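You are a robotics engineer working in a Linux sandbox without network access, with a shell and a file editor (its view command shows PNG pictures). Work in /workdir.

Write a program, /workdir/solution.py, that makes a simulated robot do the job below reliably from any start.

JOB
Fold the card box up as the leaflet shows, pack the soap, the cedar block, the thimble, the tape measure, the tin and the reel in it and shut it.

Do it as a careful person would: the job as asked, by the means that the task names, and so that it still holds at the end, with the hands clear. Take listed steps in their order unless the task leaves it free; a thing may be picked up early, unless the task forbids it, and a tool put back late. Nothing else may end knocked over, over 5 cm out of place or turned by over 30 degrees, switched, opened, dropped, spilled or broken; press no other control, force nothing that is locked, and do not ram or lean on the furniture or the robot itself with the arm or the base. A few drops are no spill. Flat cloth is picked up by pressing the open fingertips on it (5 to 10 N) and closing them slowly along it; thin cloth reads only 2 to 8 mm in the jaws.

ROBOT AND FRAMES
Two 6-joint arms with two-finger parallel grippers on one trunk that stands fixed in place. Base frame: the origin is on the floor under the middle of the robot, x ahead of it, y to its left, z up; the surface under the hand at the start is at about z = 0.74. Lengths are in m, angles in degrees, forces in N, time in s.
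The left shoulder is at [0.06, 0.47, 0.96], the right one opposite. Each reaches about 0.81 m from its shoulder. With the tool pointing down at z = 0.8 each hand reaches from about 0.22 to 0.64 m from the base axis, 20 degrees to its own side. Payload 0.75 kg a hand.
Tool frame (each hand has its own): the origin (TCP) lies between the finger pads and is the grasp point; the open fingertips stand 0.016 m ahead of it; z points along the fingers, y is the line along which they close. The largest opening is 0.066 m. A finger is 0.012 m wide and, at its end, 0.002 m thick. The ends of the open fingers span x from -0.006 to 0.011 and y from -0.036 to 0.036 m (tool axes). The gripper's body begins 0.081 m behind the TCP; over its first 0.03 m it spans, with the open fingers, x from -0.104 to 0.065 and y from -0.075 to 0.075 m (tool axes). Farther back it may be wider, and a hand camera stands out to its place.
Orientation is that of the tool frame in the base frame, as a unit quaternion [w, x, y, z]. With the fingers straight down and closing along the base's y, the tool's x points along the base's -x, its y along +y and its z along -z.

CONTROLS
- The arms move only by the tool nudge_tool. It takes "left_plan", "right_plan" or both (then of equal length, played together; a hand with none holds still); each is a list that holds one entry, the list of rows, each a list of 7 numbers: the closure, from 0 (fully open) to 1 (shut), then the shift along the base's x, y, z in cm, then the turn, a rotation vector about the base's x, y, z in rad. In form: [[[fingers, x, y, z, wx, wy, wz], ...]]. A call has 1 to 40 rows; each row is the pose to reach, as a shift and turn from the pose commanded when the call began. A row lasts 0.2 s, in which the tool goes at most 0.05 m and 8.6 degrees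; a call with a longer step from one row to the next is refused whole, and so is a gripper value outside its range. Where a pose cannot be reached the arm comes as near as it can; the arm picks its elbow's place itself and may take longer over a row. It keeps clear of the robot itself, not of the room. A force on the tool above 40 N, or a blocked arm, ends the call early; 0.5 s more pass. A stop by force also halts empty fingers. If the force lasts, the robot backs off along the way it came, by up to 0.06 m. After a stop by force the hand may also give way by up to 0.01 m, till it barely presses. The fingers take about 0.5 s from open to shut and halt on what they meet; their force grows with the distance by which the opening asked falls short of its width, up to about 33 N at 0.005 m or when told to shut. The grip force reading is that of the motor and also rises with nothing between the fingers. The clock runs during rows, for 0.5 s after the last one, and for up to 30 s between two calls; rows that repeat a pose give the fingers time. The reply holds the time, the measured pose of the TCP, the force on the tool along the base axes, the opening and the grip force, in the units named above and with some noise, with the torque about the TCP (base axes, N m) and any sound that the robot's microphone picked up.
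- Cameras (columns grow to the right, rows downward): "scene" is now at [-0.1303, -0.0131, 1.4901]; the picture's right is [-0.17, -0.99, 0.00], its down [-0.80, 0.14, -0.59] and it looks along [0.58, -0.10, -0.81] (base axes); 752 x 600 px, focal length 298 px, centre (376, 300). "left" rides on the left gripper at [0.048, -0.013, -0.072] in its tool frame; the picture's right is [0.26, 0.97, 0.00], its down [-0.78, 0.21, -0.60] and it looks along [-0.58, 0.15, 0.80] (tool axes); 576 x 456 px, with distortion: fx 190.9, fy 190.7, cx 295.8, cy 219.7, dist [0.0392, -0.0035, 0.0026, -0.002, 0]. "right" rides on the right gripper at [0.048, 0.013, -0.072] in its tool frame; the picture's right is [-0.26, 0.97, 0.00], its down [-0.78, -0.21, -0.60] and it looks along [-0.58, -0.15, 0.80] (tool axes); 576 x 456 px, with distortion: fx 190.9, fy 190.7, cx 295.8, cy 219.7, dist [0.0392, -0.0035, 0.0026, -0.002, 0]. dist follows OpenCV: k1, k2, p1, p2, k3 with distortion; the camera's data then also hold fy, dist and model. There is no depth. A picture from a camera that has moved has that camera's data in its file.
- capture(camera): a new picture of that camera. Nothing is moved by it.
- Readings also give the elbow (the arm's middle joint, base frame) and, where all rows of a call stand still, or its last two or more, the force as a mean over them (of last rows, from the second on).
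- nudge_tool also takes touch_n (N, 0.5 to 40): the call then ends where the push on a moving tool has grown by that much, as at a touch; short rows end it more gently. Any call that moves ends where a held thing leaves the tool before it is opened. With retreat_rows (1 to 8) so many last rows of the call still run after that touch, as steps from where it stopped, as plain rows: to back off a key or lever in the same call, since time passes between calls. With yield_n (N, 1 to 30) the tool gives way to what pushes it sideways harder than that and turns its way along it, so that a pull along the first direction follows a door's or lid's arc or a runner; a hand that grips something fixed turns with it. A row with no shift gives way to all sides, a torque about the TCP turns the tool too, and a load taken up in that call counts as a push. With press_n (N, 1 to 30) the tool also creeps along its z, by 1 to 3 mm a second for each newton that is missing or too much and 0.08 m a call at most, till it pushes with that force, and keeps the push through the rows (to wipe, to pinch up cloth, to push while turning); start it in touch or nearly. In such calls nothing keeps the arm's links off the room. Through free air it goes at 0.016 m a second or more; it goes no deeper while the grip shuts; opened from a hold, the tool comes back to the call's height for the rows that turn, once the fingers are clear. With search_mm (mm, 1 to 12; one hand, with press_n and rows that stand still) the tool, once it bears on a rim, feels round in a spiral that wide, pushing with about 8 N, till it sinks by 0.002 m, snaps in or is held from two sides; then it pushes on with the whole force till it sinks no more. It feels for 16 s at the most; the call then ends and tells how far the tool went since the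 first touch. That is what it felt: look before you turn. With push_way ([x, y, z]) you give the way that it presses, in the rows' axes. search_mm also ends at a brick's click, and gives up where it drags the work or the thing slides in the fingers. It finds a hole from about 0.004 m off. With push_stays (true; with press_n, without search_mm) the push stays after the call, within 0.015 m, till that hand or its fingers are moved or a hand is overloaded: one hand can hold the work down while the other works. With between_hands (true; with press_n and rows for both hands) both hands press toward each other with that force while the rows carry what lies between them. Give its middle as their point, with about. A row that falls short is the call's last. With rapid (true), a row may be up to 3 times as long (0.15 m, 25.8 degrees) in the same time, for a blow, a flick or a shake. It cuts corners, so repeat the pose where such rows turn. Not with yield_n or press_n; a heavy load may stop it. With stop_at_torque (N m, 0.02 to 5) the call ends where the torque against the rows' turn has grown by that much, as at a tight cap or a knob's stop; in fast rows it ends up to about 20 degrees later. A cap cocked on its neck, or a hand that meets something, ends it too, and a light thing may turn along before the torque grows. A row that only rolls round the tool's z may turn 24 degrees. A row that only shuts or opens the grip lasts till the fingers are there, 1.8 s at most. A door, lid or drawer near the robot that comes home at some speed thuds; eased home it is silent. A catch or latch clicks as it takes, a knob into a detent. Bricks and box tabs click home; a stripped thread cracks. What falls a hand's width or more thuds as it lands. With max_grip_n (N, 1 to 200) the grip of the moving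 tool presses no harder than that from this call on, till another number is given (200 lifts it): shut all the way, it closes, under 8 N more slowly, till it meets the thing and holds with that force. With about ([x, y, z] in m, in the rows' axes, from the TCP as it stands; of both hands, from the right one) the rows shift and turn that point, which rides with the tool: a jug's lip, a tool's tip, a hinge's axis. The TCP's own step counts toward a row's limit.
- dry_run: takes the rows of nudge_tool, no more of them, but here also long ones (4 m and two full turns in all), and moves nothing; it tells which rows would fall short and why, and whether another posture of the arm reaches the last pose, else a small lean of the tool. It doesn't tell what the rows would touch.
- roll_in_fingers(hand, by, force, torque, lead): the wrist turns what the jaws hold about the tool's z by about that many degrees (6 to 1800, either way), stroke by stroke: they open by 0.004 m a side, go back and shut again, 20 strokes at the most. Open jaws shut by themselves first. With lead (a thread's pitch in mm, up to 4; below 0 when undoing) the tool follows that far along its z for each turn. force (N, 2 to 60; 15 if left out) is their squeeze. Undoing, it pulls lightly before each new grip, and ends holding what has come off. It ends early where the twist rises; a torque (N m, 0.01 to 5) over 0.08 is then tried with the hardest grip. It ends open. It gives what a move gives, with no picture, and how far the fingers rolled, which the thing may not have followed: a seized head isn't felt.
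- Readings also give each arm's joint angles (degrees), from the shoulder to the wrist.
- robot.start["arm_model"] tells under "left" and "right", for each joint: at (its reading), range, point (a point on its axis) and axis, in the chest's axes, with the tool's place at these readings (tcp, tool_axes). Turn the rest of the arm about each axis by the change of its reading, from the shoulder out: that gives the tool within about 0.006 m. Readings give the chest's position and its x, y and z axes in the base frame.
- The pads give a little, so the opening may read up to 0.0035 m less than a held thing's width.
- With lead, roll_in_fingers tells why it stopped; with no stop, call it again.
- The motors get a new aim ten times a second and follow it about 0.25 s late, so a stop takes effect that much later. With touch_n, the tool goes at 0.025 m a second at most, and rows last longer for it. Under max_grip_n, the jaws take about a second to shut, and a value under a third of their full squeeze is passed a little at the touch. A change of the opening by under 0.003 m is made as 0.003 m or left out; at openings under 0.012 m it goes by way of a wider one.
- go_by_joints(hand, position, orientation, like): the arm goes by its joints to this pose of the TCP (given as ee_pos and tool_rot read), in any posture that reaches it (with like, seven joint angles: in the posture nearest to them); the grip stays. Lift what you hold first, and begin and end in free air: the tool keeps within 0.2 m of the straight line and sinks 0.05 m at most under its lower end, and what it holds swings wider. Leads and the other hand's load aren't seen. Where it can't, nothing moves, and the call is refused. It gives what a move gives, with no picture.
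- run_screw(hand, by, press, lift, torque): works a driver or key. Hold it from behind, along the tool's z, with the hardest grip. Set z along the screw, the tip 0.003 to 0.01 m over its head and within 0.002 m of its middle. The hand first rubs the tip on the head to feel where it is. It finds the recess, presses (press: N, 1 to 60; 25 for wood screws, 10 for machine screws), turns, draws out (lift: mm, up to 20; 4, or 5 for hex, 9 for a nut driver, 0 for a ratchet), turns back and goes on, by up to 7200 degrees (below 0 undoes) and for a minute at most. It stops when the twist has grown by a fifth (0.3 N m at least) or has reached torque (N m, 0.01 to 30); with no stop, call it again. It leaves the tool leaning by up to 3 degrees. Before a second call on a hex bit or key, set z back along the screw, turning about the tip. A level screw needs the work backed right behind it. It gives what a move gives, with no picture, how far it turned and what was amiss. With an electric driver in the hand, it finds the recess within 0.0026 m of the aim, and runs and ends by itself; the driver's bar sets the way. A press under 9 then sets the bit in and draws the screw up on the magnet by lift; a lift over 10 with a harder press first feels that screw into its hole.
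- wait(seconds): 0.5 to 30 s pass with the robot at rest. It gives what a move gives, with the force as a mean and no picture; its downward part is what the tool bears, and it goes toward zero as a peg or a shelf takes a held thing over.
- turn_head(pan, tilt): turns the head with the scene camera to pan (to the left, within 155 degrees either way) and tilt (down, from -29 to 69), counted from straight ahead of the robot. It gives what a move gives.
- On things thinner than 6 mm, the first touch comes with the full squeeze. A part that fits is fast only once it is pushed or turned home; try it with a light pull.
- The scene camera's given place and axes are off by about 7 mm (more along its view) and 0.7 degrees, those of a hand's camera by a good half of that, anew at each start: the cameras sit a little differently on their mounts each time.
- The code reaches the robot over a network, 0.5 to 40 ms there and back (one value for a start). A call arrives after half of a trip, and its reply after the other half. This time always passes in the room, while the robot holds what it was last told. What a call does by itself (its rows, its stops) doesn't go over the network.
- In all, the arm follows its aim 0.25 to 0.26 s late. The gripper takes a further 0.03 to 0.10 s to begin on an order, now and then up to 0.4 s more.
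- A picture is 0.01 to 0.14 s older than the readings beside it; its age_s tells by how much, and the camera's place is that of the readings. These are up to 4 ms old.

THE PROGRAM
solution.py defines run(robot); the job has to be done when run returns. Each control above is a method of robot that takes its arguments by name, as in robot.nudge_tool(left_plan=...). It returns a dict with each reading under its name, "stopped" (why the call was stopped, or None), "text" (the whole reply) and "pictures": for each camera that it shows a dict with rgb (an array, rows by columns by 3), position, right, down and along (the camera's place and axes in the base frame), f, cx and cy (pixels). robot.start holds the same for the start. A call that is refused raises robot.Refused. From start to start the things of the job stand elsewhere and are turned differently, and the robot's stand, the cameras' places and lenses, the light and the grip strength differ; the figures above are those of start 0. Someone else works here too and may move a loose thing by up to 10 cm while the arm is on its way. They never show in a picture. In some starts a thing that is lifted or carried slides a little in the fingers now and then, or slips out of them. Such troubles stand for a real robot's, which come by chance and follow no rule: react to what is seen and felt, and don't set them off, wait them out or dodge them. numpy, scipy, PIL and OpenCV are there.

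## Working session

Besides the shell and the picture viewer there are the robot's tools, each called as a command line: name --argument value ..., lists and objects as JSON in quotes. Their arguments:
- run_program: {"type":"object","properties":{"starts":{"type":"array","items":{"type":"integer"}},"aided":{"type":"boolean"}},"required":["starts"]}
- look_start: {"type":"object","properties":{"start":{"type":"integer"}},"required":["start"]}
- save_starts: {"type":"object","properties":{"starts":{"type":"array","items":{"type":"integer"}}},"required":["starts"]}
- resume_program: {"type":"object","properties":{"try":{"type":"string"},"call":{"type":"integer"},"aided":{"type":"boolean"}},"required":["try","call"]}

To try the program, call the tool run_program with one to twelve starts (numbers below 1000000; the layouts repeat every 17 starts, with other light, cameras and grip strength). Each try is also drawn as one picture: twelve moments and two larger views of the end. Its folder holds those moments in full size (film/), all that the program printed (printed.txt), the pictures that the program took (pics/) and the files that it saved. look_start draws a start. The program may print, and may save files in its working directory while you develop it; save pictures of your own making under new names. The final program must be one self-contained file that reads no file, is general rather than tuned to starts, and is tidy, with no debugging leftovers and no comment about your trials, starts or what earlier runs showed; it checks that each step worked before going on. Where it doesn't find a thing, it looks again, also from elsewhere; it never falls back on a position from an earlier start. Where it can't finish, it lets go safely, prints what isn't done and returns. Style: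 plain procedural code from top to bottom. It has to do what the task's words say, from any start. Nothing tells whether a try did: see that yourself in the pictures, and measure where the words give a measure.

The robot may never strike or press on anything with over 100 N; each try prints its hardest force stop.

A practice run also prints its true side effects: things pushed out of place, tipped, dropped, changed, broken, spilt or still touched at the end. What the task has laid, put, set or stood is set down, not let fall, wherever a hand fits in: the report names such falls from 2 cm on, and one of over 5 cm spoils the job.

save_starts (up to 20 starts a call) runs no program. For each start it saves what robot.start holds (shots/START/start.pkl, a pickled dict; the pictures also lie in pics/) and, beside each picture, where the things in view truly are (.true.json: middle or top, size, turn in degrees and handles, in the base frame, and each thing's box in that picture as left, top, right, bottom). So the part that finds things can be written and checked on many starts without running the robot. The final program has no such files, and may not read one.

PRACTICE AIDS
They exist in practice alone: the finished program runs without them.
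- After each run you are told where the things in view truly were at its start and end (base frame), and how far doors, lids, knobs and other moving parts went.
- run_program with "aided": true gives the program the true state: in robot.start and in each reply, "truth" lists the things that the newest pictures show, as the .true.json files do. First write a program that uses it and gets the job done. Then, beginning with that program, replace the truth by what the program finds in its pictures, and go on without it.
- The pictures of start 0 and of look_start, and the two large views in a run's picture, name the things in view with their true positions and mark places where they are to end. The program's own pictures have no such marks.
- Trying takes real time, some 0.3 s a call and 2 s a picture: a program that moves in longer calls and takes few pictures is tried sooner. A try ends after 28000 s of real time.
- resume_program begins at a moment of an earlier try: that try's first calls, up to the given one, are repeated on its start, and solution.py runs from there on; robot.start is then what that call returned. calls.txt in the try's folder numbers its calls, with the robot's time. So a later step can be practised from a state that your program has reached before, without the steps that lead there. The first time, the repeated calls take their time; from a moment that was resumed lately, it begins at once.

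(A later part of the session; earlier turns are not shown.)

```bash
cd /workdir && cat src/1_arms.py src/6_holding.py
```

```text
"""Folds the card box as its leaflet shows, packs the six things and shuts the lid.

Box frame: origin in the middle of the floor, x toward the robot ("near"), y toward
the lid, z up.  The "front" hand works at the front wall, the "lid" hand at the lid.
"""
import re

import cv2
import numpy as np
from scipy.ndimage import gaussian_filter1d
from scipy.spatial.transform import Rotation

S = {}  # everything the program has learnt so far
X, Y, UP = np.eye(3)
NONE = np.zeros(3)
TABLE = 0.74
SIDE = {'left': 1, 'right': -1}
OTHER = {'left': 'right', 'right': 'left'}
OPEN = 0.066
TIP = np.array([0.003, 0, 0.016])
BODY = np.array([[x, y, z] for x in (-.104, .065) for y in (-.075, .075) for z in (-.097, -.127)])
LIMITS = np.radians([[-175, 175], [-104, 70], [2, 178], [-175, 175], [-105, 126], [-175, 175]])
FRICTION = np.radians([.30, .62, .47, .19, .14, .26])
STIFFNESS = np.array([80, 290, 245, 28, 70, 15.])


# ---------------------------------------------------------------- geometry

def unit(v):
    return np.asarray(v, float) / np.linalg.norm(v, axis=-1, keepdims=True)


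def cs(degrees):
    return np.cos(np.radians(degrees)), np.sin(np.radians(degrees))


def wrap(angle):
    return (angle + np.pi) % (2 * np.pi) - np.pi


def rot(vector):
    return cv2.Rodrigues(np.asarray(vector, float))[0]


def rotvec(matrix):
    return Rotation.from_matrix(matrix).as_rotvec()


def frame(z, x):
    """Tool axes with the fingers along z and the camera's side toward x."""
    z = unit(z)
    x = unit(x - z * np.dot(x, z))
    return np.column_stack([x, np.cross(z, x), z])


def chain(hand, q):
    """TCP, tool axes, joint places and joint axes of an arm at the joint angles q."""
    s = SIDE[hand]
    waist = rot(-s * q[0] * UP)
    fore = waist @ rot((q[1] + q[2]) * Y)
    rolled = fore @ rot(-s * q[3] * UP)
    tool = rolled @ rot(q[4] * Y) @ rot(-s * q[5] * UP)
    shoulder = np.array([.06, .47 * s, .96])
    elbow = shoulder + waist @ rot(q[1] * Y) @ [.05955, 0, .3]
    wrist = elbow + .3 * fore[:, 2]
    places = np.array([shoulder, shoulder, elbow, wrist, wrist, wrist])
    axes = np.array([-s * UP, waist[:, 1], waist[:, 1], -s * fore[:, 2], rolled[:, 1], -s * tool[:, 2]])
    return wrist + .1998 * tool[:, 2], tool, places, axes


def inverse(hand, tip, tool, near):
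    """Joint angles that put the fingertips at tip, with the wrist posture of near."""
    s = SIDE[hand]
    wrist = tip - tool @ TIP - .1998 * tool[:, 2] - [.06, .47 * s, .96]
    upper, lean, span = np.hypot(.05955, .3), np.arctan2(.05955, .3), np.linalg.norm(wrist)
    if not .1 < span < upper + .3:
        return None
    q0 = -s * np.arctan2(wrist[1], wrist[0])
    q1 = np.arccos(wrist[2] / span) - np.arccos((upper**2 + span**2 - .09) / (2 * upper * span)) - lean
    q2 = np.arccos((span**2 - upper**2 - .09) / (.6 * upper)) + lean
    m = (rot(-s * q0 * UP) @ rot((q1 + q2) * Y)).T @ tool
    q = np.array([q0, q1, q2, -s * np.arctan2(m[1, 2], m[0, 2]), np.arccos(np.clip(m[2, 2], -1, 1)),
                  -s * np.arctan2(m[2, 1], -m[2, 0])])
    if abs(wrap(q[3] - near[3])) > np.pi / 2:
        q[3:] = wrap(q[3] + np.pi), -q[4], wrap(q[5] + np.pi)
    return q


# ---------------------------------------------------------------- arms
# A pose is (fingertip, tool axes, closure, push); None keeps a value.  The soft joints
# are commanded beyond the pose by their sag, their friction and the wanted push.

def call(name, **arguments):
    try:
        reply = getattr(S['robot'], name)(**arguments)
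    except S['robot'].Refused as refusal:
        raise RuntimeError(f'{name} refused: {refusal}')
    if 'left_ee_pos' in reply:
        S['reply'] = reply
    S['clicks'] += sum(line.count('click') for line in reply['text'].split('\n') if line.startswith('heard'))
    return reply


def reading(hand):
    w, x, y, z = S['reply'][hand + '_tool_rot']
    return np.array(S['reply'][hand + '_ee_pos']), Rotation.from_quat([x, y, z, w]).as_matrix()


def joints(hand):
    coarse = np.radians(np.delete(S['reply'][hand + '_joint angles'], 2))
    tcp, tool = reading(hand)
    fine = inverse(hand, tcp + tool @ TIP, tool, coarse)
    return coarse if fine is None or np.abs(fine - coarse).max() > .01 else fine


def here(hand):
    tcp, tool = chain(hand, joints(hand) + S['state'][hand])[:2]
    return tcp + tool @ TIP, tool


def width(hand):
    return S['reply'][hand + '_grip_width']


def closure(opening):
    return float(np.clip(1 - opening / OPEN, 0, 1))


def solve(hand, tip, tool, near):
    q = inverse(hand, tip, tool, near)
    if q is None:
        raise RuntimeError(f'the {hand} hand cannot reach {np.round(tip, 3)}')
    return q - S['state'][hand]


def command(hand, q, push):
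    tcp, tool, places, axes = chain(hand, q)
    wrist_load = axes @ np.cross(UP, tool[:, 2])
    upper, fore = np.sin(q[1] + .196), np.sin(q[1] + q[2])
    sag = np.radians([0, .88 * upper + .62 * fore, .6 * fore, 0, 0, 0] + wrist_load * [0, .17, .1, .48, .28, 0])
    load = np.cross(axes, tcp + tool @ TIP - places) @ push / STIFFNESS
    aim = q - sag + load + FRICTION * S['way'][hand] + S['trim'][hand]
    if np.any(aim < LIMITS[:, 0] + .02) or np.any(aim > LIMITS[:, 1] - .02):
        raise RuntimeError(f'a joint of the {hand} arm is at its end')
    return aim


def drive(hand, aim):
    tcp, tool = chain(hand, aim)[:2]
    x, y, z, w = Rotation.from_matrix(tool).as_quat().tolist()
    reply = call('go_by_joints', hand=hand, position=tcp.tolist(), orientation=[w, x, y, z],
                 like=np.degrees(np.insert(aim, 2, 0)).tolist())
    S['sent'][hand] = aim
    return reply


def jump(hand, tip, tool, near=np.zeros(6)):
    """Goes through free air by the joints."""
    q = solve(hand, tip, tool, near)
    S['way'][hand], S['trim'][hand] = np.zeros(6), np.zeros(6)
    reply = drive(hand, command(hand, q, NONE))
    if reply['stopped']:
        resume(hand)
        raise RuntimeError(reply['stopped'])
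    S['q'][hand], S['aim'][hand] = q, (tip, tool, S['aim'][hand][2], NONE)


def resume(hand):
    """Takes the place where the hand has come to rest as its aim."""
    S['q'][hand], S['way'][hand], S['trim'][hand] = joints(hand), np.zeros(6), np.zeros(6)
    S['aim'][hand] = *here(hand), S['aim'][hand][2], NONE
    S['sent'][hand] = joints(hand)
    drive(hand, command(hand, S['q'][hand], NONE))


def play(rows, loaded=False, **options):
    """Plays rows of (joint command, closure); with loaded, losing the held thing is an error."""
    done = 0
    while done < len(next(iter(rows.values()))):
        plans = {}
        for hand in rows:
            tcp, tool = chain(hand, S['sent'][hand])[:2]
            plan = []
            for aim, grip in rows[hand][done:done + 40]:
                place, axes = chain(hand, aim)[:2]
                plan.append([float(grip), *(100 * (place - tcp)).tolist(), *rotvec(axes @ tool.T).tolist()])
            plans[hand + '_plan'], S['sent'][hand] = [plan], aim
        reply = call('nudge_tool', **plans, **options)
        stop = reply['stopped'] or ''
        if 'left the tool' in stop and not loaded:
            done += int(re.search(r'row (\d+)', stop).group(1))
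            for hand in rows:
                drive(hand, rows[hand][done - 1][0])
        elif stop or 'out of reach' in reply['text']:
            for hand in rows:
                resume(hand)
            raise RuntimeError(stop or 'a hand fell short of its way')
        else:
            done += 40


def move(paths, step=.02, turn=6, hold=0, **options):
    """Moves one or both hands through their lists of poses, by step and turn a row at most."""
    rows = {hand: [] for hand in paths}
    aims, q = dict(S['aim']), dict(S['q'])
    for i in range(max(map(len, paths.values()))):
        goals, count = {}, 1
        for hand, path in paths.items():
            pose = (*path[min(i, len(path) - 1)], None, None, None, None)
            old = aims[hand]
            new = goals[hand] = tuple(a if b is None else b for a, b in zip(old, pose))
            count = max(count, np.linalg.norm(new[0] - old[0]) / step, np.linalg.norm(new[3] - old[3]) / 4,
                        np.degrees(np.linalg.norm(rotvec(new[1] @ old[1].T))) / turn)
        for hand, new in goals.items():
            old = aims[hand]
            twist = rotvec(new[1] @ old[1].T)
            for t in np.linspace(0, 1, int(count - 1e-6) + 2)[1:]:
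                tip, grip, push = (old[k] + t * (new[k] - old[k]) for k in (0, 2, 3))
                last, q[hand] = q[hand], solve(hand, tip, rot(t * twist) @ old[1], q[hand])
                S['way'][hand] = np.clip(S['way'][hand] + (q[hand] - last) / .002, -1, 1)
                rows[hand].append((command(hand, q[hand], push), grip))
            aims[hand] = new
    S['aim'], S['q'] = aims, q
    play({hand: path + path[-1:] * hold for hand, path in rows.items()}, **options)


def go(hand, tip=None, tool=None, grip=None, push=None, **options):
    move({hand: [(tip, tool, grip, push)]}, **options)


def bear_down(hand, press):
    """Presses on something that does not give way, against the whole friction of the joints."""
    tcp, _, places, axes = chain(hand, S['q'][hand])
    S['way'][hand] = np.clip(np.cross(axes, tcp - places) @ (-press * UP) / (FRICTION * STIFFNESS), -1, 1)
    go(hand, push=-press * UP)


def settle(hand, within=.0015):
    """Works off what the joints' friction has left between the hand and its aim."""
    for _ in range(4):
        if np.linalg.norm(here(hand)[0] - S['aim'][hand][0]) < within:
            break
        error = S['q'][hand] - joints(hand)
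        off = np.abs(error) > np.radians([.08, .08, .1, .3, .25, .6])
        back = off & (error * S['way'][hand] < np.abs(error) / 2)
        S['way'][hand] = np.where(back, np.sign(error), S['way'][hand])
        S['trim'][hand] = np.clip(S['trim'][hand] + error * (off & ~back), -FRICTION, FRICTION)
        play({hand: [(command(hand, S['q'][hand], S['aim'][hand][3]), S['aim'][hand][2])]})
    S['trim'][hand] = S['trim'][hand] / 2


# ---------------------------------------------------------------- holding and shifting the box

# for each kind of crease: the hand whose camera measures it, its place along the box's y and its lean
VANTAGES = {'side': ('front', -.13, 0), 'front ear': ('front', -.13, 0), 'back ear': ('lid', .13, 0), 'front': ('front', -.17, 0),
            'back': ('lid', .17, 0), 'wing': ('lid', .17, 0), 'flap': ('front', .05, 1.1), 'lid': ('front', -.14, 1.3)}


def grip(point, fingers, across, opening, side, push=NONE, finger=1):
    """A pose from box-frame terms: a fingertip at point (or with finger 0 the middle between both),
    the other one further along across, the camera toward side."""
    fingers = unit(fingers)
    jaws = unit(across - fingers * (across @ fingers))
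    x = np.cross(jaws, fingers)
    tool = frame(toward(fingers), toward(x * np.sign(x @ side)))
    return at(*(point + finger * jaws * opening / 2)), tool, closure(opening), toward(push)


def inward(hand):
    """The way from a hand's side to the middle of the box."""
    return Y if hand == S['front'] else -Y


def watch(*creases):
    """Measures creases, with a hand's camera as near to the vantage of the first of them as the arm allows."""
    first = creases[0] if creases else 'front'
    role, y, lean = VANTAGES[first.removeprefix('near ').removeprefix('far ')]
    hand, height = S[role], clear_height()
    best = at(CREASES[first][1][0] if first.endswith('side') else 0, y, height + .04 * (height > .13))
    home, tool = np.array([.35, .3 * SIDE[hand], best[2]]), frame(lean * toward(inward(hand)) - UP, toward(-inward(hand)))
    tips = (tip for tip in np.linspace(best, home, 15) if posture(hand, [(tip, tool)], [0]) is not None)
    let_go(hand)
    jump(hand, next(tips, home), tool)
    go(hand, grip=.9)
    look([hand], creases)


def is_at(goal):
    return np.all(np.abs(S['state']['pose'] - goal) * (2 if S['troubles'] else 1) < [.007, .015, 3])


def pin(hand, x, distance, tilts, opening, press):
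    """Presses the fingertips on the flat card, at this x and this far toward the hand's side."""
    def poses(tilt):
        c, s = cs(tilt)
        tool = frame(np.array([0, -SIDE[hand] * s, -c]), SIDE[hand] * Y)
        return [(at(*(x * X + (CARD + .005 * s) * UP - distance * inward(hand))), tool, closure(opening))]

    if S['pins'].get(hand) != distance:
        let_go(hand)
        pose, = approach(hand, tilts, poses, .006, .07)
        go(hand, pose[0], push=-press * UP, step=.003)
        S['pins'][hand], S['press'] = distance, press


def let_go(hand):
    if S['clamp'] and S['clamp'][0] == hand:
        go(hand, push=NONE)
        go(hand, grip=.55, hold=2)
        S['clamp'] = None
    S['pins'].pop(hand, None)
    leave(hand, .07)


def slide(goal):
    """Slides the card under both hands' fingertips to the goal."""
    for _ in range(4):
        if is_at(goal):
            break
        for hand, distance in ((S['front'], .11), (S['lid'], .17)):
            pin(hand, 0, distance, (25, 15, 35, 45), .007, 7)
        start, paths = S['state']['pose'], {}
        for hand in SIDE:
            point = np.linalg.solve(box_frame(start), [*S['aim'][hand][0], 1])
            tips = [box_frame(start + t * (goal - start))[:3] @ point for t in np.linspace(0, 1, 7)]
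            pull = 2 * unit(tips[-1] - tips[0]) - 7 * UP
            paths[hand] = [(tip, None, None, pull) for tip in tips[1:]] + [(None, None, None, -7 * UP)]
        move(paths, step=.01)
        front, lid = (here(hand)[0] - S['aim'][hand][0] for hand in (S['front'], S['lid']))
        lag = .6 * front + .4 * lid
        S['state']['pose'] = goal + np.array([lag[0], SIDE[S['front']] * lag[1], np.degrees((lid - front)[0] / .28)])
        look(SIDE)


def hold_floor(hand, x=0):
    let_go(OTHER[hand])
    pin(hand, x, .055, (40, 30, 50, 20), .04, 18)


def braced(hand, path, **options):
    """Moves a hand while the other one, which holds the box, answers its sideways push."""
    answer = [(None, None, None, -S['press'] * UP - .7 * pose[3] * [1, 1, 0]) for pose in path]
    move({hand: path, OTHER[hand]: answer}, **options)


def wall_pose(angle, push=NONE, lift=0, opening=0):
    """The pose of the hand that clamps the near wall; lift tips the card up at the other hand's end."""
    hand, tilt = S['clamp']
    way = inward(hand)
    y, reach = (-.03, -.18) if hand == S['front'] else (.015, .3)
    axes, origin = panel('near side', {'near side': angle})
    pivot = np.array([.0965, reach, 0])
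    tipped = rot(np.cross(way, UP) * 2 * lift) @ rot(3 * lift * Y)
    point = tipped @ (axes @ [.118, y, CARD / 2] + origin - pivot) + pivot
    fingers = way * cs(tilt)[1] - axes[:, 0] * cs(tilt)[0]
    return grip(point, tipped @ fingers, tipped @ axes[:, 2], opening, -way, push, 0)


def clamp(hand):
    """Takes hold of the near wall."""
    def poses(tilt):
        S['clamp'] = hand, tilt
        return [wall_pose(max(78, S['state']['near side']), opening=.036), wall_pose(76, lift=.028), wall_pose(92)]

    if not S['clamp'] or S['clamp'][0] != hand:
        for either in SIDE:
            let_go(either)
        stand_back(OTHER[hand])
        approach(hand, (35, 30, 40, 25, 45, 20), poses, 0, .07)
        go(hand, grip=1., hold=4, max_grip_n=25)
        if not .001 < width(hand) < .006:
            raise RuntimeError('the near wall is not in the fingers')
        S['state']['near side'] = max(78, S['state']['near side'])


def press_wall(angle, press):
    S['press'], S['state']['near side'] = press, angle
    move({S['clamp'][0]: [wall_pose(angle, -press * UP)]}, step=.004, turn=3)


def tow(x, y, turn):
    """Takes the box by its near wall to this pose, or as near as the table's edge lets it, and presses it down."""
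    hand, goal = S['front'], np.array([max(x, S['edge'] + .11), y, turn])
    clamp(hand)
    for _ in range(3):
        start, path = S['state']['pose'], []
        for t in np.linspace(0, 1, 7):
            S['state']['pose'] = start + t * (goal - start)
            path.append(wall_pose(90, .5 * UP))
        S['state']['pose'] = start
        move({hand: path}, step=.012)
        settle(hand)
        S['state']['pose'] = goal
        look([hand])
        if is_at(goal):
            break
    press_wall(90, 12)


def present(options, poses, straight):
    """Tows the box to where the lid hand can follow a path, and takes that hand to the path's start."""
    def workable(pose):
        actual, S['state']['pose'] = S['state']['pose'], pose
        able = (posture(S['front'], [wall_pose(90)], S['q'][S['front']][3:4]) is not None
                and any(reachable(S['lid'], options, poses, straight)))
        S['state']['pose'] = actual
        return able

    clamp(S['front'])
    goals = (np.array([max(x, S['edge'] + .11), y, turn]) for x in (.42, .39, .45) for y in (.015, -.03, .06)
             for turn in (-20, -26, -13, -6, 2, -32, 9))
    goals = (goal for goal in goals if workable(goal + [.003, 0, 1.5]) and workable(goal - [.003, 0, 1.5]))
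    while not workable(S['state']['pose']):
        goal = next(goals, None)
        if goal is None:
            raise RuntimeError('the lid is out of reach wherever the box stands')
        tow(*goal)
    press_wall(90, 12)
    return approach(S['lid'], options, poses, 0, straight)
```

```bash
cd /workdir && cat src/4_about.py && cat dev/mk.sh dev/e.py dev/stop.py dev/fin.sh dev/rs.py; ls dev; ls runs | tail -20
```

```text
# ---------------------------------------------------------------- getting about

def clear_height():
    """How high over the table the fingertips travel, given how tall the box is."""
    if 'pose' not in S['state']:
        return .17
    return max(.13, np.einsum('pj,pkj->pk', placements(S['state'])[:, 2], CORNERS).max() - TABLE + .035)


def way_up(hand, pose, straight):
    """Two poses over this one: straight up, and at travelling height drawn toward the shoulder."""
    tip, tool = pose[:2]
    more = max(0, TABLE + clear_height() - tip[2] - straight)
    inward = unit([.06 - tip[0], .47 * SIDE[hand] - tip[1], 0])
    return [(tip + straight * UP, tool), (tip + (straight + more) * UP + .3 * more * inward, tool)]


def posture(hand, poses, twists=(0, np.pi)):
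    """Joint angles from which the arm can go through these poses clear of the furniture, or None."""
    margin = np.array([.07, .035, .07, .07, .07, .07])
    for twist in twists:
        path = [np.array([0, 0, 0, twist, 0, 0])]
        for tip, tool, *_ in poses:
            q = inverse(hand, tip, tool, path[-1])
            if q is None:
                break
            q, (x, y, z) = q - S['state'][hand], (tip + BODY @ tool.T).T
            if (np.any(q < LIMITS[:, 0] + margin) or np.any(q > LIMITS[:, 1] - margin) or abs(q[4]) < .22
                    or (len(path) > 1 and (np.abs(q - path[-1]).max() > 2 or q[4] * path[-1][4] < 0))
                    or q[2] < .38 or z.min() < TABLE + .004 or np.any((x < .195) & (z < .85))
                    or outside_of(S['leaflet outline'], np.column_stack([x - .2 * (z - TABLE), y])).min() < .005):
                break
            path.append(q)
        else:
            return path[1]
    return None


def leave(hand, straight=.04):
    """Lets go of any push and lifts the hand to travelling height."""
    tip = S['aim'][hand][0]
    if tip[2] < TABLE + clear_height() - .005:
        straight = min(straight, TABLE + clear_height() - tip[2])
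        low, high = way_up(hand, S['aim'][hand], straight)
        path = [(tip + .005 * UP, None, None, NONE), low, high]
        move({hand: path if posture(hand, [high], S['q'][hand][3:4]) is not None else path[:2]}, step=.03)


def arrive(hand, pose, near, straight):
    """Comes to a halt this far straight over the pose."""
    low, high = way_up(hand, pose, straight)
    leave(hand)
    jump(hand, *high, near)
    move({hand: [(*high, pose[2]), low]}, step=.03)


def reachable(hand, options, poses, straight):
    """The options whose poses the arm can reach from above and leave again, each with the posture for it."""
    for option in options:
        path = poses(option)
        near = posture(hand, way_up(hand, path[0], straight)[::-1] + path + way_up(hand, path[-1], .04)[:1])
        if near is not None:
            yield option, near


def choose(hand, options, poses, straight=.05):
    for choice in reachable(hand, options, poses, straight):
        return choice
    raise RuntimeError(f'the {hand} hand finds no way to reach its work')


def approach(hand, options, poses, gap=0, straight=.05):
    """Takes the hand to gap over the start of a path, which a look from nearby corrects; returns that path."""
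    option, near = choose(hand, options, poses, straight)
    arrive(hand, poses(option)[0], near, straight)
    before = S['state']['pose']
    look([hand])
    if np.linalg.norm((S['state']['pose'] - before)[:2]) > .015:
        raise RuntimeError('the box has moved')
    path = poses(option)
    go(hand, path[0][0] + gap * UP, path[0][1])
    settle(hand)
    return path


def stand_back(hand):
    """Takes the hand out of the scene camera's view of the table."""
    tip = here(hand)[0]
    if tip[2] < 1.03 or abs(tip[1]) < .45:
        leave(hand)
        jump(hand, np.array([.33, .5 * SIDE[hand], 1.06]), frame(-UP, -X))


def overview():
    for hand in SIDE:
        stand_back(hand)
    return take('scene')


def unfitted():
    """The state before any picture: all creases flat, no errors in the joint readings or the cameras' mounts."""
    return {**dict.fromkeys(CREASES, 0.), **{key: np.zeros(6) for key in (*SIDE, 'left mount', 'right mount', 'scene mount')}}


def calibrate():
    """Finds the blank, and from views of it how the cameras and the joint readings are off."""
    S['state'] = unfitted()
    for hand in SIDE:
        resume(hand)
    for pan, tilt in ((0, 50), (8, 56), (-8, 44)):
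        call('turn_head', pan=pan, tilt=tilt)
        views = [overview()]
        if find_blank(views[0]):
            break
    else:
        raise RuntimeError('the blank was not found')
    for hand, s in SIDE.items():
        for tip, fingers, side in (((.36, .16, .90), (.2, -.5, -1), (-1, 0, 0)), ((.40, .07, .87), (0, -.5, -1), (0, 1, 0)),
                                   ((.42, .10, .88), (0, -.8, -1), (1, 1.2, 0)), ((.40, .14, .85), (0, -1.2, -1), (0, 1, 0)),
                                   ((.33, .02, .88), (.6, -.4, -1), (-1, 0, 0))):
            jump(hand, np.multiply(tip, [1, s, 1]), frame(np.multiply(fingers, [1, s, 1]), np.multiply(side, [1, s, 1])))
            views.append(take(hand))
        S['state'][hand + ' mount'] = finger_mount(views[-5:])
        stand_back(hand)
    arm = np.radians([1, .5, .5, 3, 3, 3])
    for reaches in ((35, 25, 15, 10, 6, 4, 3), (50, 35, 20, 12, 6, 4, 3)):
        refine(views, {'pose': [.02, .02, 3], 'left': arm, 'right': arm, 'scene mount': SCENE_SLACK}, reaches)
        if min(matched([view]) for view in views) > .5:
            survey(views[0])
            return True
    raise RuntimeError('the cameras do not agree on the blank')


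#!/bin/bash
# mk.sh [st.py] [more dev files] : (state) + sources + hook + given dev files -> solution.py
cd /workdir/dev; pre=; if [ "$1" = st.py ]; then pre=st.py; shift; fi; cat ../src/[1-9]_*.py $pre hook.py "$@" > ../solution.py; python3 -m py_compile ../solution.py
_status=status
def status(h,tag=''):
    if D['T'] and tag in('near','steered','entered','lifted'):
        n=D['n']; call('capture',camera='scene'); call('capture',camera=S['front']); tag+=' '+' '.join('%s %.1f'%(short(k),D['T'][tname(k)]['now']) for k in('top','back','lid','flap','near wing','far wing') if D['T'].get(tname(k),{'n':0})['n']>n)+' box %.4f %.4f'%tuple(D['T']['card box']['centre'][:2])
    if D['T'] and tag in('raised','pinched'):
        n=D['n']; call('capture',camera='scene'); call('capture',camera=S['front']); tag+=' '+' '.join('%s %.1f'%(short(k),D['T'][tname(k)]['now']) for k in('near side','far side') if D['T'].get(tname(k),{'n':0})['n']>n)
    if tag[:7] in('steered','entered'): _status(S['lid'],'backer')
    _status(h,tag)
_status2=status
def status(h,tag=''):
    if D['T'] and tag[:4] in('roll','tilt') and globals().get('SEAT'):
        n=D['n']; call('capture',camera='scene'); call('capture',camera=S['front']); tag+=' '+' '.join('%s %.0f'%(short(k),D['T'][tname(k)]['now']) for k in('front','top','inner','near front ear','far front ear') if D['T'].get(tname(k),{'n':0})['n']>n)
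    _status2(h,tag)
STOP='roll_wall'; SEAT=1
_roll=roll_wall
def roll_wall():
    D['k']=D.get('k',0)+1
    if D['k']>2: raise SystemExit
    return _roll()
#!/bin/bash
# the final program: the sources without the status lines
cd /workdir; cat src/[1-9]_*.py | grep -v '^ *status(' > solution.py; python3 -m py_compile solution.py; wc -l solution.py
import sys,glob,pickle,base64
run=glob.glob(f'/workdir/runs/{sys.argv[1]}*')[0]; M=pickle.load(open(run+'/marks.pkl','rb')); b=M[sys.argv[2]]
open('/workdir/dev/st.py','w').write('STATE=%r\n'%base64.b64encode(b)); print(run.split('/')[-1],pickle.loads(b)[1],list(M))
8_lid_old.py
cal1.py
cal2.py
ctl.py
dvv.py
e.py
e1.py
e2.py
e3.py
e4.py
e5.py
e6.py
e7.py
e8.py
e9.py
ed.py
fin.sh
fing.py
fing2.py
fold.py
hook.py
jobs.py
kin.py
kinlib.py
l.sh
l2.sh
lay.pkl
leaf.pkl
leaf.png
lib0.py
lid.py
log.txt
lookt.py
m1.py
m2.py
m3.py
m4.py
m5.py
m6.py
m7.py
m_all.py
m_dbg.py
mean.npy
mk.sh
mock.py
model.py
off.py
pn.py
pv.py
pw.py
raw.py
rect.py
region.py
rs.py
sag.py
seat.py
sheet.py
sheet0.png
sheet1.png
sim.py
snap.py
st.py
st_wings.py
stop.py
t.py
top.py
tv.py
v.png
x.py
081_start9
082_start13
082_start6
083_start13
083_start6
084_start6
085_start6
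086_start6
087_start6
088_start1
088_start13
089_start1
089_start13
090_start1
090_start13
091_start13
092_start13
093_start13
094_start13
095_start13
```

```bash
cd /workdir && cat dev/hook.py dev/l.sh dev/raw.py; grep -n "" runs/090_start1/log.txt | grep -vE "locate|chose" | tail -90 | cut -c1-260
```

```text
# ================= DEV HOOK (not part of the final program)
import pickle, os, time, traceback, base64
D={'n':0,'T':{},'f':open('log.txt','w'),'marks':{}}
os.makedirs('dv',exist_ok=True); np.set_printoptions(precision=3,suppress=True,linewidth=200)
def log(*a): D['f'].write('%d %.0fs '%(D['n'],S['reply'].get('clock',0))+' '.join(str(x) for x in a)+'\n'); D['f'].flush()
_call=call
def call(name,**k):
    try: r=_call(name,**k)
    except RuntimeError as e: D['n']+=1; log('REFUSED',str(e)[:200]); raise
    D['n']+=1
    for t in r.get('truth') or []: D['T'][t['name']]=dict(t,n=D['n'])
    for l in r['text'].split('\n'):
        if l.split(':')[0].split('_')[0] not in('clock','left','right','chest position','chest axes','head pan, tilt','taken','truth','stops so far','stops') and 'allow a turn' not in l and 'stops so far' not in l: log('   !',l[:420 if 'reach' in l else 130])
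    if name=='capture':
        pickle.dump(dict(cam=k['camera'],n=D['n'],pic=r['pictures'][k['camera']],r={a:b for a,b in S['reply'].items() if a not in('pictures','text','truth')},truth=r.get('truth'),
          S={a:b for a,b in S.items() if a not in('robot','reply')}),open('dv/%04d.pkl'%D['n'],'wb'))
    return r
TN={'front':'front wall','top':'wall top','inner':'inner wall','back':'back wall','lid':'lid','flap':'lid flap'}
def tname(n):
    if n in TN: return 'card box '+TN[n]
    near='right' if S['front']=='left' else 'left'
    return 'card box '+n.replace('near',near).replace('far',OTHER[near]).replace('wing','lid wing')
def short(n): return n.replace(' front ear','FE').replace(' back ear','BE').replace('near','n').replace('far','f').replace(' side','S').replace(' wing','W')
def report(tag,since,names=None):
    st=S['state']; o=[]; b=D['T'].get('card box')
    for n in CREASES:
        t=D['T'].get(tname(n)); t=t['now'] if t and t['n']>since else None
        if names is not None and n in names or (t is not None and abs(t-st[n])>5) or (names is None and st[n]): o.append('%s %.0f'%(short(n),st[n])+('?' if t is None else '(%.0f)'%t))
    e=''
    if b and b['n']>since:
        m=SIDE[S['front']]; tr=np.array([b['centre'][0],m*b['centre'][1],m*((b['yaw']+(0 if m>0 else 180))%360-180)]); e='err %.0f %.0f %.1f'%tuple((st['pose']-tr)*[1000,1000,1])+(' tilt %d'%b['tilt'] if b['tilt'] else '')
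    log(tag,'%.3f %.3f %.1f'%tuple(st['pose']),e,'|',' '.join(o))
if 'look' in globals():
    _look=look
    def look(*a,**k):
        n=D['n']; r=-1
        try: r=_look(*a,**k); return r
        finally: report('look %s %.2f'%(''.join(c[0] for c in a[0]),r),n,list(a[1]) if len(a)>1 else [])
_locate=locate
def locate(name,view,near=None,**k):
    r=_locate(name,view,near,**k); t=D['T'].get(name)
    if r is None or view['name']!='scene' or (t and np.linalg.norm(r[:2]-t['centre'][:2])>.007):
        log('locate',name,view['name'],r,'' if r is None or not t else 'err %s %s'%(np.round(1000*(r[:2]-t['centre'][:2]),1),'' if THINGS[name][3] else round((r[2]-t['yaw']+90)%180-90)),'' if not t else t['centre'] if r is None else '', 'TILT' if t and t['tilt']>5 else '')
    return r
_choose=choose
def choose(hand,options,poses,*a,**k):
    r=_choose(hand,options,poses,*a,**k); log('   chose',poses.__qualname__.split('.')[0],r[0]); return r
def status(h,tag=''):
    B=box_frame(S['state']['pose'])[:3,:3]; p=here(h)[0]
    log('  ',tag,h[0],'tip',np.round(1000*B.T@(p-at(0,0,0)),1),'err',np.round(1000*B.T@(p-S['aim'][h][0]),1),'F',np.round(B.T@S['reply'][h+'_force']),'w',width(h),'f',S['reply'][h+'_finger_force'])
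def mark(name):
    D['marks'][name]=pickle.dumps(({k:v for k,v in S.items() if k not in('robot','reply')},D['n'])); pickle.dump(D['marks'],open('marks.pkl','wb')); log('MARK',name)
def restore(robot):
    s,D['n']=pickle.loads(base64.b64decode(STATE)); S.update(s); S.update(robot=robot,reply=robot.start)
def print(*a): log('PRINT',*a)
_achieve=achieve
def achieve(step,*a,**k):
    D['i']=D.get('i',0)+1
    if D['i']<=S.get('i',0): return
    try: _achieve(step,*a,**k)
    except Exception: log(traceback.format_exc()[-300:]); raise
    S['i']=D['i']; mark(' '.join([step.__name__,*a]))
    if ' '.join([step.__name__,*a])==globals().get('STOP'): raise RuntimeError('STOP')
if 'STATE' in globals():
    _begin=begin
    def begin(robot): _begin(robot); restore(robot)
#!/bin/bash
# l.sh N [grep -v pattern]: logs of the last N runs
for d in $(ls -d /workdir/runs/* | tail -${1:-1}); do echo "== $(basename $d)"; grep -vE "${2:-^$}" $d/log.txt | cut -c1-190; done
# raw.py COLS SCALE run:n,n : raw logged pictures
import sys,glob,pickle,cv2,numpy as np
ims=[]; s=float(sys.argv[2])
for a in sys.argv[3:]:
    run,n=a.split(':'); d=sorted(glob.glob(f'/workdir/runs/{run}*'))[0]
    for k in n.split(','):
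        e=pickle.load(open(f'{d}/dv/{int(k):04d}.pkl','rb')); im=e['pic']['rgb'][:,:,::-1].copy()
        if e['cam']=='scene': im=cv2.resize(im[190:418,232:520],(576,456),interpolation=cv2.INTER_CUBIC)
        im=cv2.resize(im,(int(576*s),int(456*s)),interpolation=cv2.INTER_AREA)
        cv2.putText(im,'%d %s'%(e['n'],e['cam']),(5,20),0,.6,(255,255,0),2); ims.append(im)
c=int(sys.argv[1])
while len(ims)%c: ims.append(0*ims[0])
cv2.imwrite('/workdir/dev/v.png',np.vstack([np.hstack(ims[i:i+c]) for i in range(0,len(ims),c)]))
112:402 632s look l 0.97 0.418 0.016 -2.5 err -2 -0 -0.5 | 
113:408 638s look l 0.87 0.410 0.084 0.3 err -2 -0 0.3 | 
115:413 642s look r 0.97 0.411 0.086 0.4 err -2 2 0.4 | 
116:425 678s look r 0.94 0.410 0.092 0.3 err -2 4 -0.7 | back 44(44) lid 13(12)
117:425 678s MARK raise_lid
119:430 684s look r 0.96 0.406 0.092 -0.1 err -4 1 -0.1 | 
120:433 688s    panel taken r tip [120.3 180.4 134.5] err [-0.4 -0.7  0.7] F [1. 1. 1.] w 0.0018 f 33.0
121:444 718s look r 0.96 0.406 0.098 -0.1 err -4 4 -0.1 | back 43(43) lid 9? flap -12(-13) nW 87?
122:444 718s MARK bend_wing near wing
124:449 727s look r 0.95 0.403 0.100 -0.3 err -4 2 -0.3 | 
125:452 734s    ! stopped in row 16 (right hand): the held thing left the tool; the commanded pose is now the measured one
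126:454 747s    squeezed r tip [ 67.5 180.8 127. ] err [-2.3 -2.3  4.5] F [ 2. -1. -2.] w 0.0077 f 4.3
127:460 756s look r 0.95 0.409 0.106 0.7 err -3 3 -0.3 | back 41(41) lid 10(10) nW 92?
128:460 756s MARK squeeze_wing near wing
129:467 764s look l 0.86 0.423 0.016 -19.0 err -0 3 -0.0 tilt 1 | 
131:473 770s look r 0.95 0.420 0.018 -19.2 err -4 3 -0.2 | 
132:476 773s    panel taken r tip [-120.7  190.7  126.3] err [ 0.  -1.2  0.8] F [2. 3. 1.] w 0.0018 f 32.4
133:487 803s look r 0.95 0.421 0.022 -18.6 err -4 4 -0.6 | back 39? lid 15(10) flap -14(-13) fW 83?
134:487 803s MARK bend_wing far wing
136:492 811s look r 0.90 0.417 0.028 -19.4 err -6 9 -0.4 | 
137:495 818s    ! stopped in row 16 (right hand): the held thing left the tool; the commanded pose is now the measured one
138:497 831s    squeezed r tip [-71.1 181.5 124.5] err [-1.3 -0.1  1.7] F [-2.  2.  2.] w 0.0066 f 4.0
139:503 841s look r 0.95 0.417 0.023 -20.0 err -4 4 0.0 | back 41(44) lid 16? fW 100?
140:503 841s MARK squeeze_wing far wing
141:510 850s look l 0.89 0.427 0.012 -11.7 err 1 4 0.3 tilt 1 | 
142:517 854s look l 0.88 0.426 0.011 -12.3 err 1 4 0.7 tilt 1 | 
144:523 860s look r 0.95 0.425 0.010 -13.1 err -3 3 -0.1 | 
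145:530 866s    panel taken r tip [ 19.1 212.  172.4] err [-0.9  0.7  1.3] F [-0. -2. -0.] w 0.0018 f 32.7
146:543 902s look l 0.97 0.431 0.003 -12.8 err -1 1 -0.8 | back 16? lid 18(11) flap 61?
147:543 902s MARK bend_flap
149:547 907s look l 0.94 0.430 0.002 -12.5 err -2 0 -0.5 | back 16(22)
150:552 913s look l 0.91 0.401 -0.001 0.0 err -2 0 0.0 | back 16(22)
154:558 921s MARK place_box
157:571 943s look l 0.99 0.400 -0.001 -0.5 err -3 1 -0.5 | back 16(21)
158:575 948s    put soap l tip [-50.4 -23.2   9.2] err [ 1.1 -0.2 -0.4] F [-1. -0.  3.] w 0.0353 f 8.9
159:577 952s MARK pack soap
161:587 968s look l 0.96 0.400 -0.001 -0.1 err -3 1 -0.1 | back 16(21)
162:591 973s    put reel l tip [ 11.2 -23.6   5.7] err [ 2.2 -0.6 -3.3] F [-1.  1.  4.] w 0.029 f 7.8
163:593 976s MARK pack reel
165:604 994s look l 0.87 0.400 -0.001 -0.2 err -3 1 -0.2 | back 16(21) lid 18(11)
166:610 1001s    put tin l tip [ 58.  -23.7   9.5] err [-1.  -0.7  0.5] F [0. 1. 0.] w 0.0406 f 8.8
167:612 1004s MARK pack tin
169:622 1023s look r 0.97 0.399 0.002 0.0 err -4 4 0.0 | back 16(21)
170:628 1030s    put cedar block r tip [-50.3  36.3   8.6] err [ 0.7  2.3 -0.4] F [ 1. -0.  0.] w 0.0294 f 8.9
171:630 1033s MARK pack cedar block
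173:640 1051s look r 0.94 0.399 0.001 0.0 err -4 3 0.0 | back 16(21) lid 18(11)
174:646 1058s    put tape measure r tip [13.4 34.2  6.9] err [ 0.4  0.2 -0.1] F [-1. -0.  0.] w 0.0451 f 8.6
175:648 1061s MARK pack tape measure
177:658 1078s look r 0.91 0.399 0.000 0.1 err -4 2 0.1 | back 16(21)
178:661 1083s    put thimble r tip [64.6 35.4  7.3] err [-0.4  1.4 -1.7] F [ 0. -0.  1.] w 0.0171 f 8.4
179:663 1086s MARK pack thimble
181:669 1094s look l 0.98 0.399 -0.001 -0.2 err -4 1 -0.2 | 
183:675 1102s look r 0.98 0.400 0.001 -0.6 err -3 3 -0.6 | 
184:679 1114s    lowered l tip [  1.5 -74.8  45.7] err [-0.5  2.9 -0.3] F [ 1. -1.  1.] w 0.0126 f 10.8
185:680 1116s    ! stopped in row 4 (left hand): the held thing left the tool; the commanded pose is now the measured one
186:685 1118s look lr 0.97 0.398 0.000 -0.5 err -4 1 -0.5 | lid 63(61) flap 58(61)
187:686 1122s    over l tip [  1.  -67.6 138.7] err [ 1.  -0.2  0.4] F [ 2. -1. -1.] w 0.0406 f 0.1
188:689 1125s    near top 79.5 back 90.5 lid 64.4 flap 65.0 nW 92.7 box 0.4020 -0.0010 l tip [  0.4 -60.2 106.5] err [0.4 1.4 2.3] F [ 0. -0.  2.] w 0.0406 f 0.2
189:692 1128s    backer r tip [ 0.6 52.7 60.4] err [ 3.4 -8.7  4.1] F [-0.  4. -2.] w 0.0661 f 0.1
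190:692 1128s    steered top 79.5 back 90.5 lid 68.3 flap 114.3 nW 92.7 box 0.4020 0.0000 l tip [  0.2 -42.7  85.9] err [0.2 5.  5.4] F [ 2. -6.  2.] w 0.0409 f 1.2
191:695 1131s    backer r tip [ 4.1 49.5 60.5] err [  6.9 -11.9   4.2] F [-1.  2.  0.] w 0.0661 f 0.0
192:695 1131s    entered top 79.5 back 90.2 lid 77.8 flap 131.9 nW 92.7 box 0.3990 0.0040 l tip [  4.1 -48.1  67.1] err [4.1 4.8 1.7] F [ 2. -5.  3.] w 0.029 f 2.9
193:696 1132s    alone l tip [  2.3 -67.9  67.2] err [2.3 3.2 2.9] F [ 2. -1.  2.] w 0.0522 f 1.3
194:698 1150s    held l tip [  0.3 -64.8  62.1] err [ 0.3  9.2 22.7] F [ 8. -5. 30.] w 0.0511 f 0.0
195:700 1154s    down l tip [  0.2 -64.6  62.1] err [ 0.2  9.4 22.7] F [ 8. -7. 30.] w 0.0511 f 0.0
196:703 1156s    lifted top 82.6 back 87.8 lid 82.5 flap 93.1 nW 92.7 box 0.4020 0.0180 l tip [  1.1 -79.3  62.5] err [ 1.1 -0.4 -2. ] F [-2.  3. -1.] w 0.0518 f 0.2
197:709 1165s look l 0.99 0.399 0.018 -1.3 err -3 -1 -0.3 | back 54? lid 39(47) flap 93(71)
199:716 1176s look l 0.99 0.397 0.018 -1.3 err -5 -1 -0.3 | lid 39(47) flap 93(71)
201:722 1183s look r 0.99 0.399 0.016 -1.3 err -4 -0 -0.3 | flap 93(71)
202:725 1190s    ! stopped in row 13 (right hand): the force on the tool passed its limit at 40 N (the readings are from after the stop); the command
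203:726 1191s PRINT shut lid: stopped in row 13 (right hand): the force on the tool passed its limit at 40 N (the readings are from after the stop); the commanded pose is now the measured one
204:738 1208s look l 0.99 0.410 0.023 2.8 err -3 1 -0.2 | top 80(86) inner 99(93) back 52? lid 49(49) flap 93(71) nW 92(86)
206:744 1217s look l 0.99 0.410 0.021 3.0 err -3 -1 0.0 | top 80(86) inner 99(93) flap 93(71) nW 92(86)
208:750 1224s look r 0.99 0.410 0.023 3.0 err -3 2 0.0 | top 80(86) inner 99(93) flap 93(71)
209:754 1233s    lowered l tip [ -5.5 -80.9  46.6] err [-5.5 -3.4  0.6] F [  5. -10.   5.] w 0.0115 f 7.4
210:755 1234s    ! stopped in row 3 (left hand): the held thing left the tool; the commanded pose is now the measured one
211:760 1237s look lr 0.90 0.423 0.021 8.9 err -4 -9 -1.1 | top 80(90) inner 99(89) back 89(75) lid 43(58) flap 72?
212:762 1244s    over l tip [  0.2 -35.2 181.5] err [ 0.2 -0.4 -0.3] F [ 2. -2. -0.] w 0.0403 f 0.0
213:765 1250s    near top 90.2 back 78.7 lid 60.9 flap 93.1 nW 89.2 fW 101.9 box 0.4270 0.0300 l tip [ -1.  -39.6 128.8] err [-1.  18.2 29.2] F [ 3.  1. 18.] w 0.0416 f 5.1
214:768 1252s    backer r tip [13.3 32.4 96.8] err [ -5.6 -24.4  40.4] F [-1. -0.  0.] w 0.0661 f 0.0
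215:768 1252s    steered top 90.2 back 84.7 lid 72.1 flap 104.2 nW 89.8 box 0.4250 0.0130 l tip [  2.8 -35.2  89.5] err [ 2.8 12.5  9. ] F [-0. -1.  1.] w 0.0399 f 0.8
216:771 1255s    backer r tip [13.5 32.3 96.8] err [ -5.4 -24.5  40.4] F [-1. -1.  0.] w 0.0661 f 0.1
217:771 1255s    entered top 90.2 back 86.4 lid 82.5 flap 91.6 nW 89.8 box 0.4240 0.0060 l tip [  6.6 -44.7  69.1] err [6.6 8.1 3.6] F [ 3. -2.  4.] w 0.029 f 0.9
218:772 1256s    alone l tip [  2.5 -64.5  68.3] err [2.5 6.5 4. ] F [ 2. -0.  3.] w 0.0528 f 1.9
219:774 1274s    held l tip [  0.4 -72.3  40.3] err [0.4 1.7 0.8] F [0. 3. 3.] w 0.0528 f 1.4
220:776 1277s    down l tip [  0.5 -72.6  40. ] err [0.5 1.4 0.5] F [-0.  1.  4.] w 0.0528 f 0.6
221:779 1280s    lifted top 90.2 back 86.9 lid 86.7 flap 90.8 nW 89.8 box 0.4260 0.0200 l tip [  0.3 -79.9  62.3] err [ 0.3 -0.9 -2.1] F [-1.  1. -1.] w 0.0522 f 0.1
222:785 1289s look l 0.98 0.422 0.021 7.6 err -4 1 -0.4 | top 80(90) inner 99(89) back 84(87) lid 89(87) flap 126(91)
223:785 1289s MARK shut_lid
224:785 1289s PRINT The box is folded, packed and shut.
```

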